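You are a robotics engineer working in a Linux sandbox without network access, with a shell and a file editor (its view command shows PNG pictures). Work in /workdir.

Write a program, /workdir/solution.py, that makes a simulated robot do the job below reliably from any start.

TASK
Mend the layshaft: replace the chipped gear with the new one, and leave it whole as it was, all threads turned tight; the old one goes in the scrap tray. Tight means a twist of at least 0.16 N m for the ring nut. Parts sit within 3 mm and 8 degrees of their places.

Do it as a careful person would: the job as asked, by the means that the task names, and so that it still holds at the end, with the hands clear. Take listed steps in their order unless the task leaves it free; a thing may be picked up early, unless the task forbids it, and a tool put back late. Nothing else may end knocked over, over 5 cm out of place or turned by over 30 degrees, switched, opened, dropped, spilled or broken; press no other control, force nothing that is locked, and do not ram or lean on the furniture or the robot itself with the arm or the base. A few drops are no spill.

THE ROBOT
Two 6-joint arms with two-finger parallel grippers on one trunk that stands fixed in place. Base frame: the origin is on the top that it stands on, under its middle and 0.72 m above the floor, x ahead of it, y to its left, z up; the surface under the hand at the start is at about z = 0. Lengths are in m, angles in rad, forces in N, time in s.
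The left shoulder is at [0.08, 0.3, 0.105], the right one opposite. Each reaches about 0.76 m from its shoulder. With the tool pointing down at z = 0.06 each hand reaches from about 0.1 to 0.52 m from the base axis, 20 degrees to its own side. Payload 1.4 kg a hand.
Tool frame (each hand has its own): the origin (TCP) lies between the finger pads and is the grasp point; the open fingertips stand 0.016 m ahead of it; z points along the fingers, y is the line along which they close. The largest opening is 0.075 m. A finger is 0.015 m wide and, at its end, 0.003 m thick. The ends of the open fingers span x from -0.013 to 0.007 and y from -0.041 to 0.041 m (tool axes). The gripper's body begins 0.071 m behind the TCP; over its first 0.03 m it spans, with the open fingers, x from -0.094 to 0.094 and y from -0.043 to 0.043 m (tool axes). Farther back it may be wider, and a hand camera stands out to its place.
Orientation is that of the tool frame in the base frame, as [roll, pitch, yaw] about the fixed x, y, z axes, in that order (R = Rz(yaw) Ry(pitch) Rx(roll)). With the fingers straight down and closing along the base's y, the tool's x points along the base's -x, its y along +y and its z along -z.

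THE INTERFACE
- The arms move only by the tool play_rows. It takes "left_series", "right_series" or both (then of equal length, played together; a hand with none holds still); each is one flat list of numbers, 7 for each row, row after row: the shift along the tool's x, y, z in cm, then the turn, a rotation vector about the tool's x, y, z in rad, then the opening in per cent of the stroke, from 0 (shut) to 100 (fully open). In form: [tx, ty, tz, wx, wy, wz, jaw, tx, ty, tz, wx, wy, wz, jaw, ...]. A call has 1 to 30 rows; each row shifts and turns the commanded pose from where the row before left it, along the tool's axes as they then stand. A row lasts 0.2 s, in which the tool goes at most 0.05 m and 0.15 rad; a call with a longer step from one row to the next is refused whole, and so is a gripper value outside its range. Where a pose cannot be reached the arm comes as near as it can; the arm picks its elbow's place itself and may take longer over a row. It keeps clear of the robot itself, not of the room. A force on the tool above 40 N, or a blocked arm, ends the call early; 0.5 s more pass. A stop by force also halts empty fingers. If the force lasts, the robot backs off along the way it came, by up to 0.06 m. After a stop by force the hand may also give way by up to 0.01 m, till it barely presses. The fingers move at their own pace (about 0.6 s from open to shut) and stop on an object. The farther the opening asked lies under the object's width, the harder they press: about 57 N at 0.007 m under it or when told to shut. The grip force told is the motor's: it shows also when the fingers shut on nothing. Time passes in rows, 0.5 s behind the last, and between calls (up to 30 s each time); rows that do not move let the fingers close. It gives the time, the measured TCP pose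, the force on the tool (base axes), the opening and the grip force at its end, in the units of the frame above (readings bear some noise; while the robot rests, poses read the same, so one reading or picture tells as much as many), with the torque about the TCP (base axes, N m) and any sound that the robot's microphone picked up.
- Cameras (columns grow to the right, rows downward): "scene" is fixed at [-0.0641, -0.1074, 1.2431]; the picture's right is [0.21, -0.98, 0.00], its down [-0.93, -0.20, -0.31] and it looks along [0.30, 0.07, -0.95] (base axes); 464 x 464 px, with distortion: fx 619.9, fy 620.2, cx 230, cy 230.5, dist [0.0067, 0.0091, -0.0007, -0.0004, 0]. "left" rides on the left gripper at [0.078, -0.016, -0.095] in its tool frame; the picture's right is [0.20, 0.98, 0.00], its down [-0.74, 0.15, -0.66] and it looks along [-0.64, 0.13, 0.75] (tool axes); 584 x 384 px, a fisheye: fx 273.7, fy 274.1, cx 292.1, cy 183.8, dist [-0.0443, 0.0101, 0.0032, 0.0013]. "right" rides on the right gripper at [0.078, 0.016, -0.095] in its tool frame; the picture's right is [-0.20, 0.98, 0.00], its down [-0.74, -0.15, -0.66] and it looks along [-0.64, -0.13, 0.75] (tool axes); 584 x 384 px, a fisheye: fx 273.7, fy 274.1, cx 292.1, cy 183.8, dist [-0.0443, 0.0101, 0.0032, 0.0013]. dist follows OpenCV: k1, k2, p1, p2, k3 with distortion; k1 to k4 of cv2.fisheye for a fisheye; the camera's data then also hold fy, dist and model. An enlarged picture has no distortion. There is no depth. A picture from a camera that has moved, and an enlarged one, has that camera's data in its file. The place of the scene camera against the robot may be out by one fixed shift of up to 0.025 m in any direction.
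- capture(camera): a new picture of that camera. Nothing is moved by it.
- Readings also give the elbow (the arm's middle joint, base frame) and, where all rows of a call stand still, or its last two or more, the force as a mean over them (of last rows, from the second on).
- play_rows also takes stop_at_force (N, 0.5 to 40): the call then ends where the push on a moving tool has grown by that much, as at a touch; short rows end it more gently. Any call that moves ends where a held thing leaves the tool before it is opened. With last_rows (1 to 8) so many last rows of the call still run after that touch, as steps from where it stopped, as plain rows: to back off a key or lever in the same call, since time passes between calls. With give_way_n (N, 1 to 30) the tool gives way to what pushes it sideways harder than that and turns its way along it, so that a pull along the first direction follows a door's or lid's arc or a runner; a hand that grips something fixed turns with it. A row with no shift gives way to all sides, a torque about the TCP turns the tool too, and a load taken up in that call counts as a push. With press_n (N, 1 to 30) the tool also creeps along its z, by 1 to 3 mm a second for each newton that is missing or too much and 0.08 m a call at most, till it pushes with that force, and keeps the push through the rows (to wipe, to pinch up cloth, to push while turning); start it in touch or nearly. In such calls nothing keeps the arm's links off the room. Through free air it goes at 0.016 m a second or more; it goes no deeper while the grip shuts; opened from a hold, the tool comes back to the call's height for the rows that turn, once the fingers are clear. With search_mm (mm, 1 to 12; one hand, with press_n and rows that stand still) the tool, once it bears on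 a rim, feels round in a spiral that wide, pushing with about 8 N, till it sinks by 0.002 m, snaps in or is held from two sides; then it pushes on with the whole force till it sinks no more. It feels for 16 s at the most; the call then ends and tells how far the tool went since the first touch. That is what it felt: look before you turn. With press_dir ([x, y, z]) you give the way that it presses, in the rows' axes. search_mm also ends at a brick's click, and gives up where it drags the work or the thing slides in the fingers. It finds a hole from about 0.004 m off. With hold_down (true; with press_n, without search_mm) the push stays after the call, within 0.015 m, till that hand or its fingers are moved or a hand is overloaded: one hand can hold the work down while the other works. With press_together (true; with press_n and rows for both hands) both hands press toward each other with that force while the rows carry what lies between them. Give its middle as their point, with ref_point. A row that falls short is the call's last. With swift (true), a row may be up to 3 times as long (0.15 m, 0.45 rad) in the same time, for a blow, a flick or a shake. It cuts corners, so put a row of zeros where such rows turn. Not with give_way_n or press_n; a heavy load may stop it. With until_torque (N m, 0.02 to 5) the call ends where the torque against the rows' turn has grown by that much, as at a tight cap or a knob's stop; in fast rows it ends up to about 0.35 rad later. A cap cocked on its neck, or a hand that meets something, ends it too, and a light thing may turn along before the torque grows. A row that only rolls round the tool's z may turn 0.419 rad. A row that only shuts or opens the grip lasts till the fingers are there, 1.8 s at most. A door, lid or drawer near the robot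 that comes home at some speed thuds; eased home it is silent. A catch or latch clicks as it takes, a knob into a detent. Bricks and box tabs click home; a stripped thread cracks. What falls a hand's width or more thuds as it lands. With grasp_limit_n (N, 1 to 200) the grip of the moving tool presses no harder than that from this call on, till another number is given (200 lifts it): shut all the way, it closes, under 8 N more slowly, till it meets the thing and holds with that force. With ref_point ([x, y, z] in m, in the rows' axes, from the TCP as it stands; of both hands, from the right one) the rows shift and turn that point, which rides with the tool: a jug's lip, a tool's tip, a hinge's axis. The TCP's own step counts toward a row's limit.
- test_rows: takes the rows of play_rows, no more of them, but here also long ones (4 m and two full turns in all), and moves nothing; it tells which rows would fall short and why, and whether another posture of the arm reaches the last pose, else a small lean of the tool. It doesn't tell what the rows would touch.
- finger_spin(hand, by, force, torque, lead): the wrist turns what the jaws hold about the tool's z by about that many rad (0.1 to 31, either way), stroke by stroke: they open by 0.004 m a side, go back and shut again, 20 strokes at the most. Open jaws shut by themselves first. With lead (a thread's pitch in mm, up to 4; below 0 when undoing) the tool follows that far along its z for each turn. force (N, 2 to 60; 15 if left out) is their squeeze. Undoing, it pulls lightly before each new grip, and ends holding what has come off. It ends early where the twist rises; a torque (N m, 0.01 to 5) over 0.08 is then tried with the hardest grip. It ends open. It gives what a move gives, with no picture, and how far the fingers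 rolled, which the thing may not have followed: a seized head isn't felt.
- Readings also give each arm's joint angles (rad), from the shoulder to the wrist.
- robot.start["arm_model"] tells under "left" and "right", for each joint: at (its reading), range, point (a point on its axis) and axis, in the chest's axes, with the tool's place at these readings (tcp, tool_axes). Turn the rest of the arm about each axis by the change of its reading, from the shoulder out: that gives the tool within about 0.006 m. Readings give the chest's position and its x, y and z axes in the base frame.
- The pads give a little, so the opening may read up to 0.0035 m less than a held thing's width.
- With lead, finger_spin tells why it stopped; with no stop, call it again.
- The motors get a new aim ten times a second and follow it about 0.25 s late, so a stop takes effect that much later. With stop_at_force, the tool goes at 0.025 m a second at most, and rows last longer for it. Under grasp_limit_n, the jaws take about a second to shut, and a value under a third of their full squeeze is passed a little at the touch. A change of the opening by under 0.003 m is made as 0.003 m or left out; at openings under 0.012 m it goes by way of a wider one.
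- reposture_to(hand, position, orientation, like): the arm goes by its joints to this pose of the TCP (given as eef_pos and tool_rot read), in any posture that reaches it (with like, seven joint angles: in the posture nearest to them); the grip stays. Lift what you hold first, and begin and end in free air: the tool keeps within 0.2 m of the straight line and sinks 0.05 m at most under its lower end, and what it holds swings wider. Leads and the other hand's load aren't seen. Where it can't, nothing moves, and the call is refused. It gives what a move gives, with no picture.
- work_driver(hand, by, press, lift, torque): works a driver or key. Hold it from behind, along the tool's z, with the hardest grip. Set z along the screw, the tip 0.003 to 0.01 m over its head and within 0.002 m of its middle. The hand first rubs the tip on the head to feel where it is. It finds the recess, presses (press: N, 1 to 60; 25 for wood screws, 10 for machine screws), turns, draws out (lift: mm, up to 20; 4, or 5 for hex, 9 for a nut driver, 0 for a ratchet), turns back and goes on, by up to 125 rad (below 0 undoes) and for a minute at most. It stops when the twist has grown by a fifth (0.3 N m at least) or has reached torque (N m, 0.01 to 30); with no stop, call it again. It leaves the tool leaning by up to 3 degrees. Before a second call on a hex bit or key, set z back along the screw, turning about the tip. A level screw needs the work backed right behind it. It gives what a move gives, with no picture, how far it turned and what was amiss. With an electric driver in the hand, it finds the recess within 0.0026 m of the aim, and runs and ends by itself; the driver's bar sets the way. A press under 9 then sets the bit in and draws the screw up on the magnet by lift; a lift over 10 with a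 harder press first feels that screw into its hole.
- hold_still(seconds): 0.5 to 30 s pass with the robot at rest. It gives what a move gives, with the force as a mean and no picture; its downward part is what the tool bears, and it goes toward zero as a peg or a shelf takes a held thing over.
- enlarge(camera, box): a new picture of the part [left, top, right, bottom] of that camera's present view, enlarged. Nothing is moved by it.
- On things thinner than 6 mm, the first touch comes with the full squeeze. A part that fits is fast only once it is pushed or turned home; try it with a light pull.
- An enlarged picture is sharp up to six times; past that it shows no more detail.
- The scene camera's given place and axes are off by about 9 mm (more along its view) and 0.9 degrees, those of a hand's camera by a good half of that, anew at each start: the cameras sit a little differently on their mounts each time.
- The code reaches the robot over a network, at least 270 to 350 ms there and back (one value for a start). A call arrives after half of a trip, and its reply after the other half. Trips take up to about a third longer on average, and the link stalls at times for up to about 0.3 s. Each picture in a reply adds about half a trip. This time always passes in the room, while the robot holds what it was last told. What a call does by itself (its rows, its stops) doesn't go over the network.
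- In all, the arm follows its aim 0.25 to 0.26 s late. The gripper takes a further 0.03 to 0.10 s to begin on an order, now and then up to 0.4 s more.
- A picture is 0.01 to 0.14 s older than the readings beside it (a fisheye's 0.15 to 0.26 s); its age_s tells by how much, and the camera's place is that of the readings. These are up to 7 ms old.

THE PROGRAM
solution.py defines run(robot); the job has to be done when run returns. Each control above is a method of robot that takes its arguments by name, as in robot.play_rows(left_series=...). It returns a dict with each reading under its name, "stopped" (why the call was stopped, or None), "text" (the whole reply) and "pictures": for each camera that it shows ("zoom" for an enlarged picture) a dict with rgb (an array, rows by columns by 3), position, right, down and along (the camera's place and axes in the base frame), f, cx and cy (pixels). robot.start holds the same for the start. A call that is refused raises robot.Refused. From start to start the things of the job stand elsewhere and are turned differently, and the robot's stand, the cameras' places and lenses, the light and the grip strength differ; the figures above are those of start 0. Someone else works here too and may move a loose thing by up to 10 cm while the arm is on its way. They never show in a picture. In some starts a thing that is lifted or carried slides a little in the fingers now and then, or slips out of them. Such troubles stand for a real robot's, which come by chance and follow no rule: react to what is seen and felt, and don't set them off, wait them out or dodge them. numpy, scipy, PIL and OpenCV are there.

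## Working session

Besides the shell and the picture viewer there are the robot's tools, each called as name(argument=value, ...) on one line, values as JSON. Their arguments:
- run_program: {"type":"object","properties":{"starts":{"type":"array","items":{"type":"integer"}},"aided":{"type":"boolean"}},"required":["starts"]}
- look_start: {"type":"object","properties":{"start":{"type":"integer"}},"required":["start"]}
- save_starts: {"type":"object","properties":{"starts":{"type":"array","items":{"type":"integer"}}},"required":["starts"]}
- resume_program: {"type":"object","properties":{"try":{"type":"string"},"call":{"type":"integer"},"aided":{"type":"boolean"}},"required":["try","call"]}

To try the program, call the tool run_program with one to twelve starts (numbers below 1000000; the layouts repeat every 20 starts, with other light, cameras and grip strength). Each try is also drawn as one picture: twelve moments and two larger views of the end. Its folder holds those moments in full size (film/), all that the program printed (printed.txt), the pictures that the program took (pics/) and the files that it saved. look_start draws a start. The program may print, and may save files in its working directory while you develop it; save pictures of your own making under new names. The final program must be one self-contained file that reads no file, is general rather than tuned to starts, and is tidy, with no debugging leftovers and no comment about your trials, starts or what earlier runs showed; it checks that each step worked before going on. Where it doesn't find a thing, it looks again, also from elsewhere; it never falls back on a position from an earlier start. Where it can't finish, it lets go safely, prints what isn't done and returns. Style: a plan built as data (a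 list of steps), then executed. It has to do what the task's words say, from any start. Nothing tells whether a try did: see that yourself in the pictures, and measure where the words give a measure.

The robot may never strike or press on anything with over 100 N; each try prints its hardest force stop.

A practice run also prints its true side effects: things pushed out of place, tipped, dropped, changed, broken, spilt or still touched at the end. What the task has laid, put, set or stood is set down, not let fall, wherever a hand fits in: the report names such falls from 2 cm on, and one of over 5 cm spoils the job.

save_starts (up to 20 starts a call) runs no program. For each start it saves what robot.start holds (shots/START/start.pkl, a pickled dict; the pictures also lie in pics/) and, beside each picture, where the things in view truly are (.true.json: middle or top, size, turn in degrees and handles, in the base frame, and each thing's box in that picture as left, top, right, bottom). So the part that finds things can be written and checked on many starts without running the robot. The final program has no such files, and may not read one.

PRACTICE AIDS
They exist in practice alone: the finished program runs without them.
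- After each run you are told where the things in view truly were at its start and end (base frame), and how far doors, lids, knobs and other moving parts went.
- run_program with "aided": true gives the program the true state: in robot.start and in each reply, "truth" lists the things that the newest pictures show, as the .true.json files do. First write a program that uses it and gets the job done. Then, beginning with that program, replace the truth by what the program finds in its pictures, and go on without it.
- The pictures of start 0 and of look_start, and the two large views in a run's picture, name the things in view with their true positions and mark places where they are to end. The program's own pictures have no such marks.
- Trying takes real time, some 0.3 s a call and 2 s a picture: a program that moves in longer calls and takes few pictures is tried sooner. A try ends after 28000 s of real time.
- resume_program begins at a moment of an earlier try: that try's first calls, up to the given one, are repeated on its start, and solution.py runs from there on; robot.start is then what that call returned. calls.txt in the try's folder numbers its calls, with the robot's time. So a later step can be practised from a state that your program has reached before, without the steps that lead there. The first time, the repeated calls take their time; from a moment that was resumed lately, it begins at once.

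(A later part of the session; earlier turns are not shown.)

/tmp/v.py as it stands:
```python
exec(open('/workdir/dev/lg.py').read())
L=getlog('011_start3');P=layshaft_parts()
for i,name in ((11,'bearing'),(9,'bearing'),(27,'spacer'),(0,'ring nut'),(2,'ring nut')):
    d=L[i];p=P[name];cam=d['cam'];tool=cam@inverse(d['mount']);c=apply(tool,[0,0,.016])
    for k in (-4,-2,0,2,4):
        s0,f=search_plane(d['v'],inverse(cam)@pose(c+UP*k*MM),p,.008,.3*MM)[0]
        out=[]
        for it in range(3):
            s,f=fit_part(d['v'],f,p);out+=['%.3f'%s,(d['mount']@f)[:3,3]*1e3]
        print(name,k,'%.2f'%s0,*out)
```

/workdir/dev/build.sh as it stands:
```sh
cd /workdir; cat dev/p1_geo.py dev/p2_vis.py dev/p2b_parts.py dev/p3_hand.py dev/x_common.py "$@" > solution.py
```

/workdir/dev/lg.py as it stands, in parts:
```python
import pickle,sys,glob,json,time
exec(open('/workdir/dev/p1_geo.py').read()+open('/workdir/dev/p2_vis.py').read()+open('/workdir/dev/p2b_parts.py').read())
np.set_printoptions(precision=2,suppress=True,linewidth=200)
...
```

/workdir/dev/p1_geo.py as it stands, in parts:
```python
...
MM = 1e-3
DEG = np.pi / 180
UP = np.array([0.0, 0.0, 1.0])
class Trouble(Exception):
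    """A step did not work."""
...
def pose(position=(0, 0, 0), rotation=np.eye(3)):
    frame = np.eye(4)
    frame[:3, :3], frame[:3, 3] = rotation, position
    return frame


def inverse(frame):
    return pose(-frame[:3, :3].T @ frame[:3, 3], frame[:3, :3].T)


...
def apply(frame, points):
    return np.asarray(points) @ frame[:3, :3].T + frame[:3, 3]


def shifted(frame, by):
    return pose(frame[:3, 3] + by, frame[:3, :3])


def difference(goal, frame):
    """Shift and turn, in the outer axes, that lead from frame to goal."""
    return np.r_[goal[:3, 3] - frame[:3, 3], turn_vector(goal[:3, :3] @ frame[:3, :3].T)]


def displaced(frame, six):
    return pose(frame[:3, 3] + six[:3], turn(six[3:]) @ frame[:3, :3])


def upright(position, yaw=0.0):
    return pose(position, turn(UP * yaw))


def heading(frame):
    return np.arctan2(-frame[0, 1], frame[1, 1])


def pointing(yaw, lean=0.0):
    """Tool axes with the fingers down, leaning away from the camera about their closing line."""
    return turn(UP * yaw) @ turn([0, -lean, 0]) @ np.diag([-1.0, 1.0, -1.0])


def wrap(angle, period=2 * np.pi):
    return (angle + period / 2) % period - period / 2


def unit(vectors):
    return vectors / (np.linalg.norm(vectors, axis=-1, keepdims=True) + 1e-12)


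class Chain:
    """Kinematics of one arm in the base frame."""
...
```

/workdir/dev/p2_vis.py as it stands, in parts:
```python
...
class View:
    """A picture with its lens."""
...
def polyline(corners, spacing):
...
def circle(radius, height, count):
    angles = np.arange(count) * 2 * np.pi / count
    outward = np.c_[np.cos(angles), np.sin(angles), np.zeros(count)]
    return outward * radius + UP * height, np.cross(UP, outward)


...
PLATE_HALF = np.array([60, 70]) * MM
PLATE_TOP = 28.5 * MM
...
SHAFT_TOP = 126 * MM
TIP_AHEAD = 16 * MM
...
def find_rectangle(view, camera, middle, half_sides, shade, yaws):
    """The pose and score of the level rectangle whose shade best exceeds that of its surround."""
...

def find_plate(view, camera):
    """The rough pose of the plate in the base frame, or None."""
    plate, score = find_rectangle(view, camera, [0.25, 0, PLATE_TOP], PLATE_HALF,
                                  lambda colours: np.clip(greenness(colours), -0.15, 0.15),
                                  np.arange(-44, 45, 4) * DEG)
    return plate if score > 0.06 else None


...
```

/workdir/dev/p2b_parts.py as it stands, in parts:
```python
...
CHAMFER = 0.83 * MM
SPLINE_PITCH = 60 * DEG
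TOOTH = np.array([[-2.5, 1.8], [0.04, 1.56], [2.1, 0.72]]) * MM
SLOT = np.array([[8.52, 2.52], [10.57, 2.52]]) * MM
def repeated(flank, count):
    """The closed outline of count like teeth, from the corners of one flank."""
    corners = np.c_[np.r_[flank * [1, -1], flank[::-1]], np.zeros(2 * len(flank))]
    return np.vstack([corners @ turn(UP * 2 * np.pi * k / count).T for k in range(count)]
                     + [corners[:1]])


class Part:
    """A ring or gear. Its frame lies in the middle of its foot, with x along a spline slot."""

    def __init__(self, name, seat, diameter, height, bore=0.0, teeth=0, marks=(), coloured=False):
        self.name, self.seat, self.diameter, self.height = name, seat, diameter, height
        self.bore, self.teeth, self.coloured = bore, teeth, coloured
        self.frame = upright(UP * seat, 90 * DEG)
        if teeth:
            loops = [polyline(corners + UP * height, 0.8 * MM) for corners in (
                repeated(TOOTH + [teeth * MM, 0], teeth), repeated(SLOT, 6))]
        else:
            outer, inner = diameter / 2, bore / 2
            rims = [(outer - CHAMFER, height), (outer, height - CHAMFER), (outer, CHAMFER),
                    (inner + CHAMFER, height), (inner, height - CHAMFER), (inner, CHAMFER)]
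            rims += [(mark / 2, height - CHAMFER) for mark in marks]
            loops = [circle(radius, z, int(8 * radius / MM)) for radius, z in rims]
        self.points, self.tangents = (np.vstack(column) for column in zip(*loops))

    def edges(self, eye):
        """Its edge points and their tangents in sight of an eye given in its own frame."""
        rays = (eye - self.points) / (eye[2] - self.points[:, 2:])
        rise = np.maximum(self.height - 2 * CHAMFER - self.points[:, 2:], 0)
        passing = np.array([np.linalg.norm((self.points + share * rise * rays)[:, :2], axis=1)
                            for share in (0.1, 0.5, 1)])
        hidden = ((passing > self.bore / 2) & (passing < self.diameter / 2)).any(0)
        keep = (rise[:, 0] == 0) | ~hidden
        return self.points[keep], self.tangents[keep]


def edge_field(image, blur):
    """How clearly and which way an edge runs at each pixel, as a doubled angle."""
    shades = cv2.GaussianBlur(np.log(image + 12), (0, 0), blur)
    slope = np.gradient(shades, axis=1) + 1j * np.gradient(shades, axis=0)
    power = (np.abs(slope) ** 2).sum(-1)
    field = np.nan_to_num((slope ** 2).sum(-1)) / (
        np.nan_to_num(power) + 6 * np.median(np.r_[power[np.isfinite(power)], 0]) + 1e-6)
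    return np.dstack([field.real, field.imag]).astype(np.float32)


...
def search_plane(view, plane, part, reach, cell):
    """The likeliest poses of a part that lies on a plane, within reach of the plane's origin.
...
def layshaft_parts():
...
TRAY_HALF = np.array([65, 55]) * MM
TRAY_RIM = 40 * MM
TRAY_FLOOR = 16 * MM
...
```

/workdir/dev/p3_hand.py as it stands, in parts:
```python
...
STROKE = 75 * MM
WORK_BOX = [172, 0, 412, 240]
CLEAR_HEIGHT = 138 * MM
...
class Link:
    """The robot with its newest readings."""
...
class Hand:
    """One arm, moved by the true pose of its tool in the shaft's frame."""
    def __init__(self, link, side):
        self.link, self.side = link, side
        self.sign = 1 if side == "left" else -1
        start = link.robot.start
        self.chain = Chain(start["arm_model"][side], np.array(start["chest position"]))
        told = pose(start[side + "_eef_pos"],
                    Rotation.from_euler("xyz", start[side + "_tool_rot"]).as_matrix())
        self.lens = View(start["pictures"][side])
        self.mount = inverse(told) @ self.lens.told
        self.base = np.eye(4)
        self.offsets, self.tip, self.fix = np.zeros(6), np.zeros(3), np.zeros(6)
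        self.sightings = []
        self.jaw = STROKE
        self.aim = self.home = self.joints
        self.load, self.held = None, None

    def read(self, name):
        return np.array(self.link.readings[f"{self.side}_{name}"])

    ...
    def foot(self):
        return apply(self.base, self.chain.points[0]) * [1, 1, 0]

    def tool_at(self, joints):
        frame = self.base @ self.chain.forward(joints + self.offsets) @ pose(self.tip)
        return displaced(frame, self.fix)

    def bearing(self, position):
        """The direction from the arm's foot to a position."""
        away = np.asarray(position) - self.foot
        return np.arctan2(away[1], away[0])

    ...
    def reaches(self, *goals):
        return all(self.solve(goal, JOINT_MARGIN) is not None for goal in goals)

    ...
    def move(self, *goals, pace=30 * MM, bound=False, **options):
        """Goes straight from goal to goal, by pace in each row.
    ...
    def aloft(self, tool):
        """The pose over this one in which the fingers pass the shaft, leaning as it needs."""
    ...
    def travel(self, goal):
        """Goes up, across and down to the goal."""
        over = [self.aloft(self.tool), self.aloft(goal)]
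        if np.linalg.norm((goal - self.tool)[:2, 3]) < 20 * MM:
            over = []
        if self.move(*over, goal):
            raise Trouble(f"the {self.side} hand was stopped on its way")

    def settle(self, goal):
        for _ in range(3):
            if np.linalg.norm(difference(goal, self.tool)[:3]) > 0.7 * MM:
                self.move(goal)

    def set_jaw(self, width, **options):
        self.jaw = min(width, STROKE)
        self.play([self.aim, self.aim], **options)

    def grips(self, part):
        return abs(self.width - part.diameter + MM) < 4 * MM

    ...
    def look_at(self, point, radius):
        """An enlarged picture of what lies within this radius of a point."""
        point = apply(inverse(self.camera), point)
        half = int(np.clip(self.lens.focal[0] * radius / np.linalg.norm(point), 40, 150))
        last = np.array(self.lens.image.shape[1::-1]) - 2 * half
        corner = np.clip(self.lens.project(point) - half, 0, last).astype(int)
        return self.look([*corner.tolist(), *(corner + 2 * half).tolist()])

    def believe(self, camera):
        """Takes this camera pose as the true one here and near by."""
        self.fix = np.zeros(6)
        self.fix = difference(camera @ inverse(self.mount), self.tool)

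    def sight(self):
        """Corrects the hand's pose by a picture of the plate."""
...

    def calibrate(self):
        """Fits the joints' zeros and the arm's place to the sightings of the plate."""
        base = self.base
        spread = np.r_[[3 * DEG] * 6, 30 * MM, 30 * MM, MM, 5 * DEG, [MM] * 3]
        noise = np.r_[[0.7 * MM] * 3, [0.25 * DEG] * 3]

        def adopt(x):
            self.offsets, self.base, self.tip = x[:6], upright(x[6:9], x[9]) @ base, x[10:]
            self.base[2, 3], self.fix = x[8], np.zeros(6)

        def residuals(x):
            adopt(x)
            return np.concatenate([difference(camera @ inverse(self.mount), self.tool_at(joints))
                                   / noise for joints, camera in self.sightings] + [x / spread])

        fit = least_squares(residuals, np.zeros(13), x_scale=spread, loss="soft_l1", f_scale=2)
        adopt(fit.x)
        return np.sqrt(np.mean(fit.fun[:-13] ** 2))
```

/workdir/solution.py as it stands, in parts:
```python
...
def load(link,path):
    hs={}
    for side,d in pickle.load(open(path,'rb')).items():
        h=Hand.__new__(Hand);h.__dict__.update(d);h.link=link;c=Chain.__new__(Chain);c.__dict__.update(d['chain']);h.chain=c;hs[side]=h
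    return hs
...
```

View /workdir/m0.png

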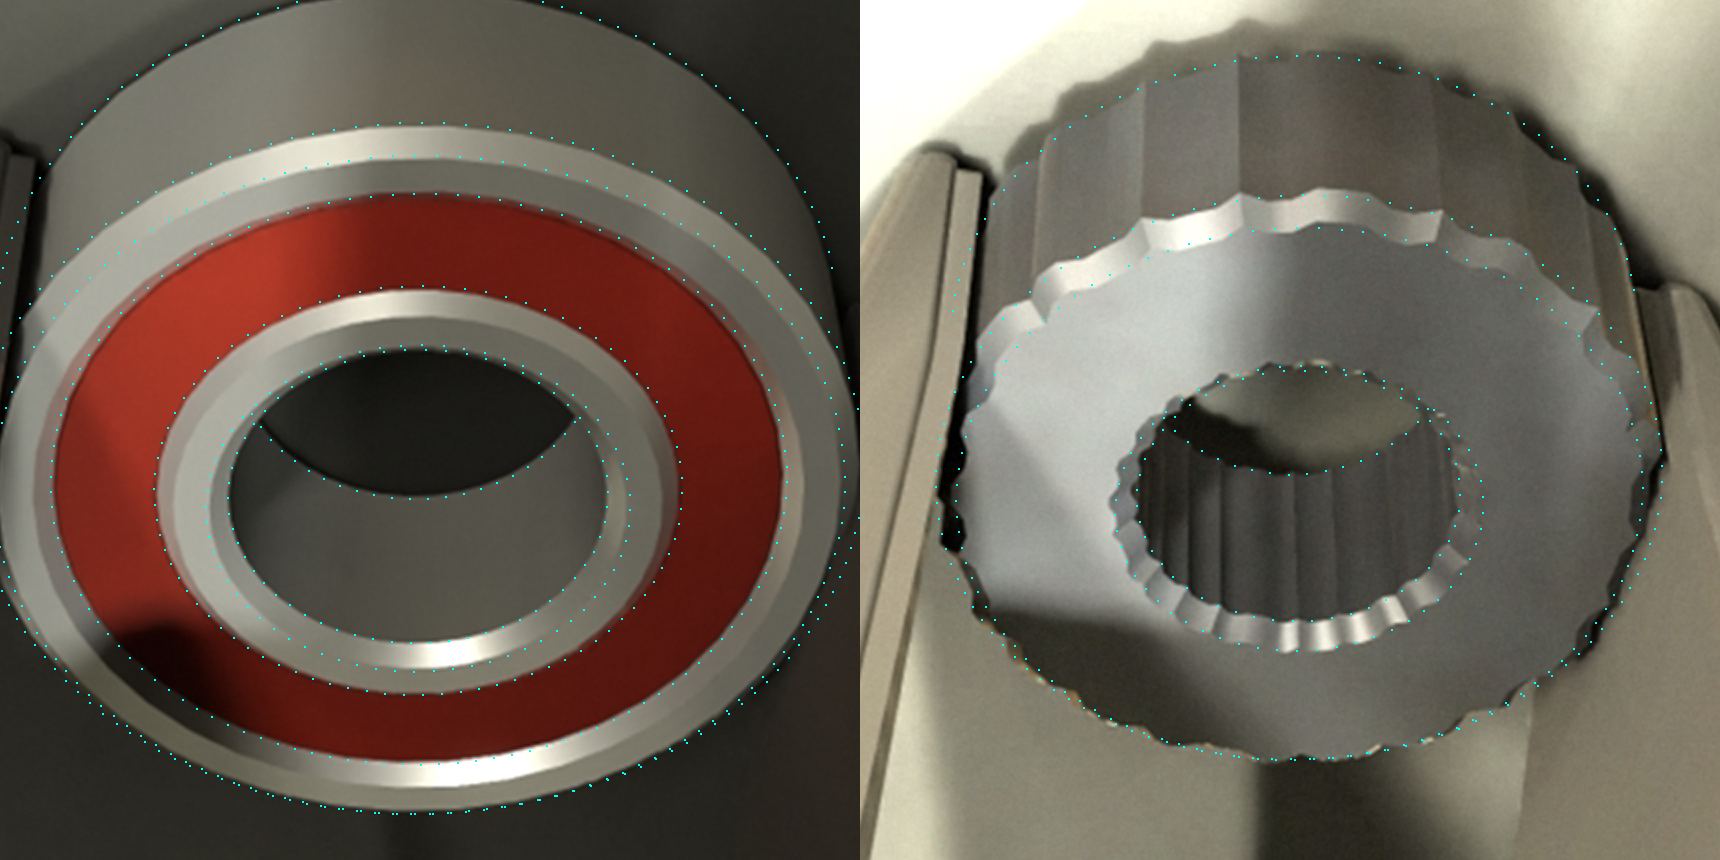

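```bash
cd /workdir && python3 - <<'EOF'
s=open('/workdir/dev/p2b_parts.py').read()
a=s.index('class Part:');b=s.index('def edge_field')
s=s[:a]+'''def flat_loop(points, tangents):
    return points, tangents, np.tile(UP, (len(points), 2, 1))


def ring_loops(outer, inner, height):
    """The circular edges of a chamfered ring, with the normals of the two faces at each."""
    low, high = CHAMFER, height - CHAMFER
    profile = [(outer - CHAMFER, 0), (outer, low), (outer, high), (outer - CHAMFER, height),
               (inner + CHAMFER, height), (inner, high), (inner, low), (inner + CHAMFER, 0)]
    for corner, (radius, z) in enumerate(profile):
        points, tangents = circle(radius, z, int(8 * radius / MM))
        slopes = (corner + np.array([[-2], [-1]])) * 45 * DEG
        yield points, tangents, np.cos(slopes) * np.cross(tangents, UP)[:, None] + np.sin(slopes) * UP


class Part:
    """A ring or gear. Its frame lies in the middle of its foot, with x along a spline slot."""

    def __init__(self, name, seat, diameter, height, bore=0.0, teeth=0, seal=(), coloured=False):
        self.name, self.seat, self.diameter, self.height = name, seat, diameter, height
        self.bore, self.teeth, self.coloured = bore, teeth, coloured
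        self.frame = upright(UP * seat, SPLINE_YAW)
        if teeth:
            loops = [flat_loop(*polyline(corners + UP * height, 0.8 * MM)) for corners in (
                repeated(TOOTH + [teeth * MM, 0], teeth), repeated(SLOT, 6))]
        else:
            loops = [*ring_loops(diameter / 2, bore / 2, height),
                     *(flat_loop(*circle(edge / 2, height - CHAMFER, 100)) for edge in seal)]
        self.points, self.tangents, self.faces = (np.vstack(column) for column in zip(*loops))

    def edges(self, eye):
        """Its edge points and their tangents in sight of an eye given in its own frame."""
        rays = unit(eye - self.points)
        facing = np.sort((self.faces * rays[:, None]).sum(-1))
        rise = self.height - CHAMFER - self.points[:, 2:]
        at_top = np.linalg.norm((self.points + rays / rays[:, 2:] * rise)[:, :2], axis=1)
        in_bore = np.linalg.norm(self.points[:, :2], axis=1) < self.bore / 2 + 2 * CHAMFER
        hidden = in_bore & (rise[:, 0] > CHAMFER) & (at_top > self.bore / 2)
        keep = (facing[:, 1] > 0) & (np.abs(facing[:, 0] - 0.15) > 0.15) & ~hidden
        return self.points[keep], self.tangents[keep]


'''+s[b:]
s=s.replace('marks=(','seal=(').replace('SPLINE_PITCH = 60 * DEG\n','SPLINE_YAW = 90 * DEG\nSPLINE_PITCH = 60 * DEG\n')
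open('/workdir/dev/p2b_parts.py','w').write(s)
EOF
python3 /tmp/v.py | awk 'NR%5==3'
cat > dev/p4_job.py <<'EOF'

# ---------------------------------------------------------------- gripping

ALIKE = 0.36
GRIP_FORCE = 40
PAD = 13 * MM
MAT_TOP = 14 * MM
MAT_SPOTS = np.array([[-60, 170], [10, 170], [-60, 240], [10, 240], [75, 205], [-25, 305],
                      [45, 305]]) * MM
LOOKOUTS = np.array(list(product((60, -70), range(-340, 341, 136)))) * MM
LEANS = np.arange(0, 33, 2) * DEG
THREAD_PITCH = 1.25 * MM
SWING = 60 * DEG


def gripping(frame, yaw, lean):
    """The tool's pose for holding a level part by its rim, the fingertips just over its foot."""
    rotation = pointing(yaw, lean)
    height = 2 * MM + (TIP_AHEAD - PAD) * np.cos(lean) + 6 * MM * np.sin(lean)
    return pose(frame[:3, 3] + UP * height - rotation @ (UP * PAD), rotation)


def gripper_hull(opening):
    """Points on the outside of the fingers and the gripper's body."""
    finger = np.array([[-5, 3, 16], [6, 3, 16], [-15, 7, 3], [7, 7, 3], [-30, 14, -24], [7, 14, -24]])
    finger = finger * MM + [0, opening / 2, 0]
    body = np.array(list(product(np.linspace(-94, 94, 9), (-50, -25, 0, 25, 50), (-71, -101))))
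    return np.vstack([finger, finger * [1, -1, 1], body * MM])


def distance_to_block(points, frame, half_sides, rounding, top):
    beyond = np.abs(apply(inverse(frame), points)[:, :2]) - half_sides
    aside = np.linalg.norm(np.maximum(beyond, 0), axis=1) - rounding
    return np.hypot(np.maximum(aside, 0), np.maximum(points[:, 2] - top, 0))


def tilt(frame):
    return np.arccos(np.clip(frame[2, 2], -1, 1))


def on_shaft(frame):
    return np.linalg.norm(frame[:2, 3]) < 6 * MM


def seated(part):
    return np.linalg.norm(part.frame[:3, 3] - UP * part.seat) < 2.2 * MM and tilt(part.frame) < 4 * DEG


def resting(hand, part, held, position):
    """The pose of a held part at a position that turns the wrist least; on the shaft, in mesh."""
    yaw = hand.bearing(position) - heading(inverse(held))
    if part.teeth and on_shaft(pose(position)):
        yaw -= wrap(yaw - SPLINE_YAW, SPLINE_PITCH)
    return upright(position, yaw)


def at_height(frame, z):
    return shifted(frame, UP * (z - frame[2, 3]))


# ---------------------------------------------------------------- the job

class Job:
    """What is known of the bench, and the steps that work on it."""

    def __init__(self, robot):
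        link = Link(robot)
        self.hands = {side: Hand(link, side) for side in ("left", "right")}
        self.parts = layshaft_parts()
        self.parts["new gear"].frame = None
        self.tray = None
        self.busy = None

    def use(self, hand):
        """Sends the other hand home before this one works."""
        if self.busy not in (None, hand):
            self.park()
        self.busy = hand
        return hand

    def nearest_hand(self, position):
        return min(self.hands.values(), key=lambda hand: np.linalg.norm(hand.foot[:2] - position[:2]))

    # Looking

    def survey(self, side):
        """Finds the plate with one hand and calibrates that arm and its camera on it."""
        hand = self.use(self.hands[side])
        hand.set_jaw(STROKE)
        for x, y, yaw in ((0.25, 0.16, -55), (0.2, 0.1, -25), (0.3, 0.18, -80)):
            hand.travel(hand.base @ pose([x, y * hand.sign, 0.2],
                                         pointing(yaw * DEG * hand.sign, 18 * DEG)))
            view = hand.look()
            plate = find_plate(view, hand.camera, apply(hand.base, [0.25, 0, 0]))
            if plate is not None:
                camera, agreeing = fit_plate(view, inverse(plate) @ hand.camera, (20, 10, 4, 2))
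                if agreeing >= 40:
                    break
        else:
            raise Trouble("the shaft's plate is not in sight")
        hand.base = inverse(plate) @ hand.base
        hand.believe(camera)
        views, sightings = [], []
        for roll, height in ((0, 162), (50, 155), (25, 142), (-25, 142), (-50, 155), (0, 138)):
            yaw = hand.bearing(np.zeros(3)) + roll * DEG * hand.sign
            hand.move(hand.aloft(pose(UP * height * MM, pointing(yaw)) @ pose(-UP * TIP_AHEAD)))
            views.append(hand.look(WORK_BOX))
            camera, agreeing = fit_plate(views[-1], hand.camera, (40, 25, 15, 6, 3))
            if agreeing >= 60:
                sightings.append((hand.joints, camera))
                hand.believe(camera)
        if len(sightings) < 4:
            raise Trouble("the shaft's plate is seen too poorly")
        hand.mount, agreeing = fit_mount(views, hand.mount, hand.width)
        if agreeing < 0.3 or hand.calibrate(sightings) > 2.5:
            raise Trouble(f"the {side} arm's pictures and readings do not agree")
        hand.sight()

    def examine(self, hand, part, guess, reach=8 * MM, depth=3 * MM, tilts=(0,)):
        """The part's pose from a close look at where it is thought to be, or None."""
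        view = hand.look_at(apply(guess, UP * part.height / 2), part.diameter / 2 + reach + 4 * MM)
        camera = hand.camera
        ray = unit(guess[:3, 3] - camera[:3, 3])
        guesses = [inverse(camera) @ displaced(guess, np.r_[ray * step, hand.tool[:3, 1] * angle])
                   for step in np.arange(-depth, depth + MM, 3 * MM) for angle in tilts]
        score, frame = find_part(view, part, guesses, reach)
        return camera @ frame if score > ALIKE else None

    def lookouts(self, near, hand=None):
        """Pictures of the bench: first of the place near, then of all others."""
        for spot in sorted([near[:2], *LOOKOUTS], key=lambda spot: np.linalg.norm(spot - near[:2])):
            looker = hand or self.nearest_hand(spot)
            away = np.r_[spot, 0] - looker.foot
            distance = np.linalg.norm(away)
            if distance < 0.55:
                tips = looker.foot + unit(away) * np.clip(distance - 0.04, 0.16, 0.38) + UP * 0.15
                view_pose = pose(tips, pointing(looker.bearing(tips), 8 * DEG))
                self.use(looker).travel(looker.aloft(view_pose @ pose(-UP * TIP_AHEAD)))
                yield looker, looker.look(), np.r_[spot, 0]

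    def search(self, part, near):
        """Looks over the bench for a loose part."""
        part.frame = None
        others = [other.frame[:3, 3] for other in self.parts.values()
                  if other.frame is not None and not on_shaft(other.frame)]
        for hand, view, spot in self.lookouts(near):
            camera = hand.camera
            found = [(score, camera @ frame) for z in (0, MAT_TOP, PLATE_TOP) for score, frame in
                     search_plane(view, inverse(camera) @ pose(spot + UP * z), part, 0.16, MM)]
            tried = list(others)
            for score, guess in sorted(found, key=lambda candidate: -candidate[0])[:6]:
                if score < 0.15 or any(np.linalg.norm(guess[:3, 3] - t) < 20 * MM for t in tried):
                    continue
                tried.append(guess[:3, 3])
                part.frame = self.examine(hand, part, guess, depth=9 * MM)
                if part.frame is not None:
                    return
        raise Trouble(f"the {part.name} is nowhere to be seen")

    def search_tray(self, hand=None):
        near = self.tray[:3, 3] if self.tray is not None else self.hands["right"].foot * [-0.1, 0.7, 0]
        for looker, view, spot in self.lookouts(near, hand):
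            self.tray = find_tray(view, looker.camera, spot)
            if self.tray is not None:
                return
        raise Trouble("the scrap tray is nowhere to be seen")

    def regard(self, hand):
        """Measures how the part sits in the fingers."""
        part, guess = hand.load, hand.tool @ hand.held
        frame = self.examine(hand, part, guess, 5 * MM)
        if frame is None:
            frame = self.examine(hand, part, guess, 12 * MM, 6 * MM, np.arange(-24, 25, 8) * DEG)
        if frame is None:
            raise Trouble(f"the {part.name} is not seen in the fingers")
        part.frame, hand.held = frame, inverse(hand.tool) @ frame

    # Handling

    def clearance(self, tool, part):
        """How far the gripper, open for this part, stays from everything else."""
        points = apply(tool, gripper_hull(part.diameter + 14 * MM))
        blocks = [(np.eye(4), PLATE_HALF + 8 * MM, 0, PLATE_TOP), (np.eye(4), 0, 29 * MM, SHAFT_TOP)]
        if self.tray is not None:
            blocks.append((self.tray, TRAY_HALF, 0, TRAY_RIM))
        blocks += [(other.frame, 0, other.diameter / 2, other.frame[2, 3] + other.height)
                   for other in self.parts.values() if other is not part and other.frame is not None]
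        under = tool[None, :3, 3] * [1, 1, 0]
        return min((distance_to_block(points, *block).min() for block in blocks
                    if distance_to_block(under, *block)[0] > 0), default=1.0)

    def choose_grip(self, part, position):
        """The hand, yaw and lean that best take the part from its place to the position."""
        options = []
        for hand, lean, roll in product(self.hands.values(), LEANS, np.arange(-90, 91, 10) * DEG):
            yaw = hand.bearing(part.frame[:3, 3]) + roll
            start = gripping(part.frame, yaw, lean)
            held = inverse(start) @ upright(part.frame[:3, 3], heading(part.frame))
            end = resting(hand, part, held, position) @ inverse(held)
            cost = (lean + 0.1 * abs(roll) + 0.4 * abs(wrap(heading(end) - hand.bearing(position)))
                    + 40 * max(0, 15 * MM - self.clearance(start, part))
                    + 2 * DEG * (hand is not self.busy))
            options.append((cost, hand, yaw, lean, start, end))
        for _, hand, yaw, lean, *ends in sorted(options, key=lambda option: option[0]):
            tops = [at_height(end, CLEAR_HEIGHT + TIP_AHEAD + 2 * MM) if on_shaft(shifted(
                end, end[:3, 2] * PAD)) else shifted(end, UP * 35 * MM) for end in ends]
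            if hand.reaches(*tops, *ends):
                return hand, yaw, lean
        raise Trouble(f"no hand reaches both the {part.name} and its place")

    def fetch(self, part, position):
        """Takes a part from wherever it is, in a grip fit for the position; gives the hand."""
        if part.frame is None:
            self.search(part, self.hands["right"].foot * [-0.1, 0.35, 0])
        hand, yaw, lean = self.choose_grip(part, position)
        self.use(hand).jaw = STROKE
        grip = gripping(part.frame, yaw, lean)
        mounted = on_shaft(part.frame)
        hand.travel(hand.aloft(grip) if mounted else shifted(grip, UP * 30 * MM))
        if mounted:
            hand.sight()
        frame = self.examine(hand, part, part.frame, 12 * MM, 6 * MM)
        if frame is None:
            self.search(part, part.frame[:3, 3])
            return self.fetch(part, position)
        part.frame = frame
        grip = gripping(at_height(np.eye(4), frame[2, 3]) if mounted else frame, yaw, lean)
        hand.jaw = min(part.diameter + 14 * MM, STROKE)
        hand.settle(at_height(grip, hand.tool[2, 3]))
        hand.move(shifted(grip, UP * 14 * MM), pace=10 * MM)
        hand.move(grip, pace=3 * MM, stop_at_force=12)
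        hand.settle(grip)
        hand.set_jaw(0, grasp_limit_n=GRIP_FORCE)
        if not hand.grips(part):
            raise Trouble(f"the fingers missed the {part.name}")
        hand.load, hand.held = part, inverse(hand.tool) @ frame
        if mounted:
            self.slide(hand, at_height(grip @ hand.held, CLEAR_HEIGHT - 2 * MM))
        else:
            hand.move(shifted(grip, UP * 25 * MM), pace=8 * MM, bound=True)
        self.regard(hand)
        return hand

    def slide(self, hand, goal):
        """Takes the held part along the shaft to the goal, rocking it where it catches."""
        part, grip = hand.load, inverse(hand.held)
        way = np.sign(goal[2, 3] - (hand.tool @ hand.held)[2, 3])
        for rocking in (1.0, 1.5, 2.0, 2.5, 3.0, 0):
            hand.move(shifted(goal, UP * way * 2 * MM) @ grip, pace=3 * MM, bound=True,
                      stop_at_force=12)
            z = (hand.tool @ hand.held)[2, 3]
            if way * (goal[2, 3] - z) < 0.8 * MM:
                return
            phases = np.linspace(0, 4 * np.pi, 25)
            sizes = rocking * np.sin(phases / 4)
            hand.move(*(displaced(at_height(goal, z + way * 2.5 * MM), np.r_[
                size * MM * np.cos(phase), size * MM * np.sin(phase), 0, 0, 0,
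                size * 4 * DEG * np.sin(phase / 2) * bool(part.teeth)]) @ grip
                for size, phase in zip(sizes, phases)), bound=True)
        raise Trouble(f"the {part.name} catches on the shaft")

    def release(self, hand):
        """Opens the fingers, draws them up and looks how the part was left."""
        part, hand.load = hand.load, None
        guess = hand.tool @ hand.held
        hand.set_jaw(part.diameter + 10 * MM)
        tool = hand.tool_at(hand.aim)
        mounted = on_shaft(guess)
        hand.move(hand.aloft(tool) if mounted else shifted(tool, UP * 30 * MM), pace=10 * MM,
                  bound=True)
        hand.set_jaw(STROKE)
        if mounted:
            hand.sight()
        part.frame = guess
        frame = self.examine(hand, part, guess)
        if frame is None:
            raise Trouble(f"the {part.name} is not where it was left")
        part.frame = frame

    def set_down(self, hand, position):
        part = hand.load
        hand.travel(resting(hand, part, hand.held, position + UP * 30 * MM) @ inverse(hand.held))
        self.regard(hand)
        goal = resting(hand, part, hand.held, position) @ inverse(hand.held)
        hand.move(shifted(goal, UP * 10 * MM), pace=6 * MM)
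        for _ in range(2):
            hand.move(shifted(goal, -UP * 5 * MM), pace=2 * MM, stop_at_force=7)
            if hand.tool[2, 3] < goal[2, 3] + 4 * MM:
                return self.release(hand)
        raise Trouble(f"something lies where the {part.name} was to go")

    def centre(self, hand):
        """Brings the held part over the shaft, level and in mesh; gives its pose when seated."""
        part, hover = hand.load, UP * (SHAFT_TOP + 6 * MM - hand.load.seat)
        goal = resting(hand, part, hand.held, UP * part.seat)
        hand.travel(hand.aloft(shifted(goal, hover) @ inverse(hand.held)))
        for _ in range(6):
            hand.sight()
            self.regard(hand)
            goal = resting(hand, part, hand.held, UP * part.seat)
            miss = np.abs(difference(shifted(goal, hover), part.frame))
            if (miss < [0.6 * MM, 0.6 * MM, 2 * MM, DEG, DEG, DEG]).all():
                break
            hand.move(shifted(goal, hover) @ inverse(hand.held), pace=3 * MM)
        return goal

    # The steps

    def free_spot(self):
        lying = [part.frame[:2, 3] for part in self.parts.values() if part.frame is not None]
        return next(np.r_[spot, MAT_TOP] for spot in MAT_SPOTS
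                    if all(np.linalg.norm(spot - other) > 60 * MM for other in lying))

    def set_aside(self, name):
        part, spot = self.parts[name], self.free_spot()
        self.set_down(self.busy if self.busy.load is part else self.fetch(part, spot), spot)

    def scrap(self, name):
        part = self.parts[name]
        self.search_tray()
        hand = self.fetch(part, self.tray[:3, 3] + UP * TRAY_FLOOR)
        self.search_tray(hand)
        self.set_down(hand, self.tray[:3, 3] + UP * TRAY_FLOOR)

    def mount(self, name):
        part = self.parts[name]
        hand = self.fetch(part, UP * part.seat)
        self.slide(hand, self.centre(hand))
        self.release(hand)
        if not seated(part):
            raise Trouble(f"the {name} does not sit in its place")

    def stance(self, nut):
        """The hand for the nut and its pose for any height of the nut and roll of the wrist."""
        for lean, hand in product(LEANS, self.hands.values()):
            def grip(z, roll):
                return gripping(pose(UP * z), hand.bearing(np.zeros(3)) + roll, lean)
            if hand.reaches(*(grip(SHAFT_TOP + 2 * MM, roll) for roll in (-SWING, 0, SWING))):
                return self.use(hand), grip
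        raise Trouble(f"no hand can turn the {nut.name}")

    def unscrew(self, name):
        nut = self.parts[name]
        hand, grip = self.stance(nut)
        swing = np.linspace(-SWING, SWING, 17)
        rise = THREAD_PITCH * (swing + SWING) / (2 * np.pi)
        hand.jaw = nut.diameter + 12 * MM
        hand.travel(hand.aloft(grip(nut.seat, -SWING)))
        for stroke in range(36):
            if stroke % 3 == 0:
                hand.sight()
                frame = self.examine(hand, nut, nut.frame, 5 * MM)
                if frame is None:
                    raise Trouble(f"the {name} is not seen on the shaft")
                nut.frame = at_height(np.eye(4), max(frame[2, 3], nut.seat))
            z = nut.frame[2, 3]
            hand.move(grip(z, -SWING), pace=5 * MM)
            hand.settle(grip(z, -SWING))
            hand.set_jaw(0, grasp_limit_n=GRIP_FORCE if stroke else 60)
            if not hand.grips(nut):
                raise Trouble(f"the fingers missed the {name}")
            held = inverse(hand.tool) @ nut.frame
            hand.move(*map(grip, z + rise, swing), bound=True)
            z += rise[-1]
            nut.frame = pose(UP * z)
            if z > nut.seat + 4 * MM:
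                before = hand.tool[2, 3]
                hand.move(grip(z + 4.5 * MM, SWING), pace=2 * MM, bound=True)
                if hand.tool[2, 3] - before > 2.8 * MM:
                    hand.load, hand.held = nut, held
                    hand.move(hand.aloft(grip(z, SWING)), pace=3 * MM, bound=True, stop_at_force=15)
                    return self.regard(hand)
                hand.move(grip(z, SWING), bound=True)
            hand.set_jaw(nut.diameter + 10 * MM)
            hand.move(*(grip(z, roll) for roll in swing[::-1]))
        raise Trouble(f"the {name} does not come off")

    def park(self):
        hand, self.busy = self.busy, None
        hand.jaw = STROKE
        hand.travel(hand.tool_at(hand.home))
EOF
python3 - <<'EOF'
s=open('/workdir/dev/p2_vis.py').read()
s=s.replace('''def find_plate(view, camera):
    """The rough pose of the plate in the base frame, or None."""
    plate, score = find_rectangle(view, camera, [0.25, 0, PLATE_TOP], PLATE_HALF,''','''def find_plate(view, camera, near):
    """The rough pose of the plate, or None."""
    plate, score = find_rectangle(view, camera, [*near[:2], PLATE_TOP], PLATE_HALF,''')
open('/workdir/dev/p2_vis.py','w').write(s)
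s=open('/workdir/dev/p3_hand.py').read()
s=s.replace("        self.sightings = []\n","").replace("def calibrate(self):","def calibrate(self, sightings):").replace("in self.sightings]","in sightings]")
open('/workdir/dev/p3_hand.py','w').write(s)
EOF
cat > dev/x_common.py <<'EOF'


import pickle, os, sys, traceback
np.set_printoptions(precision=2,suppress=True,linewidth=200)
K=np.array([1e3,1e3,1e3,1/DEG,1/DEG,1/DEG])
LOG=[];NCALL=[0]
def rec(tag,hand,view,**kw):
    LOG.append(dict(tag=tag,call=NCALL[0],side=hand.side,q=hand.joints,width=hand.width,cam=hand.camera,mount=hand.mount,rgb=view.image.astype(np.uint8),focal=view.focal,centre=view.centre,fisheye=view.fisheye,truth=hand.link.readings.get('truth'),**kw))
def say(tag,hand,st=None):
    T=hand.tool
    print('  ',NCALL[0],tag,hand.side[0],'p',(T@pose(UP*TIP_AHEAD))[:3,3]*1e3,'yaw %.0f ln %.0f'%(heading(T)/DEG,180-tilt(T)/DEG),'lag',difference(hand.tool_at(hand.aim),T)*K,'F',hand.read('force'),'Mz',hand.read('wrist_torque')[2],'w %.1f'%(hand.width*1e3),hand.read('grasp_force'),(st or '')[:110],hand.link.readings.get('sound') or '')
_call=Link.call
def call(self,control,**a):
    NCALL[0]+=1;return _call(self,control,**a)
Link.call=call
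_play=Hand.play
def play(self,path,**o):
    st='EXC'
    try:
        st=_play(self,path,**o);return st
    finally:
        f=sys._getframe(1);names=[]
        while f and len(names)<3: names.append(f.f_code.co_name);f=f.f_back
        say('/'.join(n for n in names[::-1] if n!='move'),self,st or (self.link.readings.get('stopped') if st=='EXC' else None))
Hand.play=play
_look=Hand.look
def look(self,box=None):
    v=_look(self,box);f=sys._getframe(1)
    if f.f_code.co_name=='look_at': f=f.f_back
    rec(f.f_code.co_name,self,v,part=getattr(f.f_locals.get('part'),'name',None),guess=f.f_locals.get('guess'));return v
Hand.look=look
_fp=fit_plate
def fit_plate(view,camera,reaches):
    c,n=_fp(view,camera,reaches);print('    #%d plate'%(len(LOG)-1),n,difference(c,camera)*K);return c,n
_fm=fit_mount
def fit_mount(v,m,w):
    m2,ok=_fm(v,m,w);print('    mount',difference(m2,m)*K,'%.2f'%ok);return m2,ok
_cal=Hand.calibrate
def calibrate(self,s):
    r=_cal(self,s);print('    calib %.2f'%r,self.offsets/DEG,self.tip*1e3,self.base[:3,3]*1e3);return r
Hand.calibrate=calibrate
_find=find_part
def find_part(view,part,guesses,reach):
    s,f=_find(view,part,guesses,reach);d=LOG[-1];W=d['cam']@f;d['found']=(s,f)
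    T=d['truth'] or [];sh=[t for t in T if t['name']=='splined shaft'];nm={'bearing':'shaft bearing','spacer':'bronze spacer'}.get(part.name,part.name)
    if sh: ORIGIN[:]=sh[0]['centre'][:2]
    tr=[(np.r_[np.array(t['centre'][:2])-ORIGIN,t['centre'][2]-part.height/2]*1e3,t['yaw'],t['tilt']) for t in T if t['name']==nm and t['centre'][2]!=.063]
    print('    #%d %s %.2f'%(len(LOG)-1,part.name,s),W[:3,3]*1e3,'tilt',W[:2,2]/DEG,'yaw %.1f'%(heading(W)/DEG),'in tool',(d['mount']@f)[:3,3]*1e3,'true',*(tr[0] if tr else ()));return s,f
ORIGIN=np.zeros(2)
_ft=find_tray
def find_tray(v,c,n):
    t=_ft(v,c,n);print('    #%d tray'%(len(LOG)-1),None if t is None else (t[:2,3]*1e3,round(heading(t)/DEG)));return t
STATES={}
def snapshot(job):
    links=[h.link for h in job.hands.values()]
    for h in job.hands.values(): h.link=None
    def plain(o): return o
    d=dict(hands={s:{**{k:v for k,v in h.__dict__.items() if k not in('chain','lens','load')},'chain':h.chain.__dict__,'lens':h.lens.__dict__,'load':h.load and h.load.name} for s,h in job.hands.items()},parts={n:p.frame for n,p in job.parts.items()},rest={k:v for k,v in job.__dict__.items() if k not in('hands','parts','busy')},busy=job.busy and job.busy.side)
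    STATES[NCALL[0]]=pickle.dumps(d)
    for h,l in zip(job.hands.values(),links): h.link=l
def dump():
    pickle.dump(LOG,open('log.pkl','wb'));pickle.dump(STATES,open('state.pkl','wb'))
def restore(robot,run,call):
    d=pickle.loads(pickle.load(open(f'/workdir/runs/{run}/state.pkl','rb'))[call]);NCALL[0]=call
    job=Job.__new__(Job);link=Link(robot);job.parts=layshaft_parts();job.hands={}
    for n,f in d['parts'].items(): job.parts[n].frame=f
    for s,v in d['hands'].items():
        h=Hand.__new__(Hand);h.__dict__.update(v);h.link=link;h.load=job.parts.get(v['load'])
        h.chain=Chain.__new__(Chain);h.chain.__dict__.update(v['chain']);h.lens=View.__new__(View);h.lens.__dict__.update(v['lens']);job.hands[s]=h
    job.__dict__.update(d['rest']);job.busy=job.hands.get(d['busy']);return job
def steps(job,plan):
    try:
        for step,*a in plan:
            snapshot(job);print('STEP',NCALL[0],step.__name__,*a);step(job,*a)
    finally:
        snapshot(job);print('END',NCALL[0]);dump();print('\n'*40)
EOF
cat > dev/x4.py <<'EOF'
def run(robot):
    steps(Job(robot),[(Job.survey,'right'),(Job.survey,'left'),(Job.unscrew,'ring nut'),(Job.set_aside,'ring nut'),(Job.set_aside,'bearing'),(Job.set_aside,'small gear'),(Job.set_aside,'spacer'),(Job.scrap,'chipped gear'),(Job.mount,'new gear'),(Job.mount,'spacer'),(Job.mount,'small gear'),(Job.mount,'bearing')])
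EOF
echo 'cd /workdir; cat dev/p1_geo.py dev/p2_vis.py dev/p2b_parts.py dev/p3_hand.py dev/p4_job.py dev/x_common.py "$@" > solution.py' > dev/build.sh; sh dev/build.sh dev/x4.py; python3 -c "exec(open('solution.py').read())"
```

```text
bearing 0 0.85 0.840 [ 0.21 -0.17 15.91] 0.864 [ 0.15 -0.16 15.99] 0.865 [ 0.15 -0.16 15.99]
bearing 0 0.70 0.828 [-0.05 -0.12 16.29] 0.832 [-0.07 -0.11 16.31] 0.835 [-0.09 -0.11 16.35]
spacer 0 0.71 0.795 [-1.69  0.04 17.16] 0.795 [-1.7   0.04 17.17] 0.795 [-1.69  0.04 17.17]
ring nut 0 0.56 0.495 [ 1.13  0.31 14.85] 0.495 [ 1.11  0.31 14.88] 0.495 [ 1.14  0.3  14.84]
ring nut 0 0.48 0.452 [ 1.5   0.28 14.42] 0.446 [ 1.77  0.18 14.1 ] 0.446 [ 1.71  0.2  14.18]
```

run_program(starts=[3], aided=true)

```text
start 3: the program ran to its end; ended at 845 s after 454 calls; force stops 0; side effects: none; picture: runs/012_start3/film.png
truly, at the start (base frame, m): large gear middle [0.32, 0.05, 0.052], turned -90.0 degrees; new gear middle [0.316, -0.079, 0.018], turned -116.0 degrees; small gear middle [0.32, 0.05, 0.096], turned -90.0 degrees; bronze spacer middle [0.32, 0.05, 0.063], turned -90.0 degrees; shaft bearing middle [0.32, 0.05, 0.108], turned -90.0 degrees; ring nut middle [0.32, 0.05, 0.119], turned -90.0 degrees; chipped gear middle [0.32, 0.05, 0.074], turned -90.0 degrees; scrap tray top [0.34, -0.24, 0.016], turned -90.0 degrees; scrap tray middle [0.34, -0.24, 0.026], turned -90.0 degrees; gearbox board middle [0.325, 0.05, 0.01], turned -90.0 degrees; splined shaft middle [0.32, 0.05, 0.069], turned -90.0 degrees; leaflet middle [0.58, 0.05, 0.133], turned -90.0 degrees; mudguard middle [0.503, -0.598, 0.069], turned -90.0 degrees; old engine middle [0.336, -0.706, 0.132], turned -90.0 degrees; polish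 pot middle [0.656, -0.645, 0.015], turned -90.0 degrees
truly, at the end (base frame, m): large gear middle [0.32, 0.05, 0.052], turned -90.0 degrees; new gear middle [0.32, 0.05, 0.074], turned -150.0 degrees; small gear middle [0.319, 0.05, 0.096], turned -90.0 degrees; bronze spacer middle [0.32, 0.05, 0.085], turned -90.0 degrees; shaft bearing middle [0.32, 0.05, 0.108], turned -91.0 degrees; ring nut middle [0.259, 0.218, 0.02], turned -26.0 degrees; chipped gear middle [0.339, -0.241, 0.022], turned -130.0 degrees; scrap tray top [0.34, -0.24, 0.016], turned -90.0 degrees; splined shaft middle [0.32, 0.05, 0.069], turned -90.0 degrees; scrap tray middle [0.34, -0.24, 0.026], turned -90.0 degrees; gearbox board middle [0.325, 0.05, 0.01], turned -90.0 degrees; leaflet middle [0.58, 0.05, 0.133], turned -90.0 degrees; mudguard middle [0.503, -0.598, 0.069], turned -90.0 degrees; old engine middle [0.336, -0.706, 0.132], turned -90.0 degrees; polish pot middle [0.656, -0.645, 0.015], turned -90.0 degrees
.5] -63.0 0
   434 centre/travel l p [  0.08  -0.01 139.02] yaw -44 ln 5 lag [ 0.96 -0.67 -1.03  0.15  0.29 -0.29] F [-3.9  3.3 -3.3] Mz 0.02 w 33.9 32.9  
    #103 plate 143 [-0.81  0.34  0.05 -0.06 -0.2   0.07]
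    #104 bearing 0.81 [ -1.08   0.84 137.66] tilt [-0.47  0.12] yaw 90.4 in tool [ 1.05 -0.14 17.62] true [  0.    0.  136.5] -91.0 0
   437 mount/centre l p [  0.02   1.02 133.85] yaw -44 ln 4 lag [ 0.7  -1.45 -0.17 -0.38 -0.15  0.05] F [-0.3 -0.1  1.6] Mz 0.05 w 33.9 33.2  
    #105 plate 147 [ 0.26 -0.51  0.35  0.02  0.09 -0.16]
    #106 bearing 0.81 [ -0.8    0.91 132.45] tilt [ 0.26 -0.35] yaw 85.6 in tool [ 1.08 -0.16 17.58] true [  0.    0.  131.5] -91.0 1
   440 mount/centre l p [  0.41  -0.04 132.32] yaw -45 ln 4 lag [ 0.37 -0.47  1.32 -0.15 -0.06  0.21] F [-4.4  2.5 -3.2] Mz 0.0 w 33.9 33.5  
    #107 plate 144 [ 0.05 -0.15 -0.76  0.02 -0.02  0.03]
    #108 bearing 0.81 [ -0.24   0.43 129.87] tilt [ 0.03 -0.23] yaw 89.5 in tool [ 1.04 -0.13 17.63] true [  0.    0.  128.5] -91.0 0
   443 mount/centre l p [  2.76  -2.3  134.48] yaw -45 ln 5 lag [-1.87  1.68 -0.77  0.29  0.5   0.18] F [-3.8  4.3 -2.3] Mz 0.0 w 33.9 32.8  
    #109 plate 143 [-0.69  0.17  0.51  0.14  0.02  0.03]
    #110 bearing 0.80 [  1.31  -1.32 133.13] tilt [-0.49  0.18] yaw 93.3 in tool [ 1.04 -0.14 17.63] true [  2.   -2.  132.5] -91.0 0
   446 mount/centre l p [  0.71  -0.69 133.81] yaw -44 ln 4 lag [-0.03  0.16 -0.11 -0.02 -0.27  0.12] F [-5.4  4.1 -4.7] Mz 0.02 w 33.9 33.2  
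    #111 plate 146 [ 0.4  -0.17 -0.18 -0.02 -0.08  0.06]
    #112 bearing 0.79 [  0.42  -0.22 132.19] tilt [0.19 0.01] yaw 89.1 in tool [ 1.15 -0.17 17.47] true [  1.   -1.  131.5] -91.0 0
   449 mount/slide l p [ -0.22  -0.98 104.14] yaw -44 ln 4 lag [ 0.99  0.42 -2.59 -0.14 -0.36  0.11] F [ 4.  -3.1  8.6] Mz 0.0 w 33.9 33.1  
   450 mount/release/set_jaw l p [ -1.71  -0.53 102.71] yaw -45 ln 4 lag [ 2.43  0.01 -1.18 -0.31 -0.52  0.23] F [0.2 0.5 0.9] Mz 0.0 w 44.9 0.0  
   451 mount/release l p [ -0.21  -0.99 137.74] yaw -44 ln 4 lag [ 0.99  0.41  0.24 -0.06 -0.27  0.11] F [-3.8  4.3 -3.9] Mz 0.0 w 44.9 0.0  
   452 mount/release/set_jaw l p [ -0.07  -1.13 138.4 ] yaw -44 ln 4 lag [ 0.89  0.51 -0.4   0.06 -0.15  0.12] F [-0.6  0.7 -1.2] Mz 0.02 w 74.8 0.1  
    #113 plate 162 [ 0.88  0.64 -0.07 -0.02  0.1   0.05]
    #114 bearing 0.69 [ -0.1    0.28 102.5 ] tilt [-0.1   0.02] yaw 89.0 in tool [ 3.63  0.3  51.55] true [  0.    0.  102.5] -91.0 0
END 454
```

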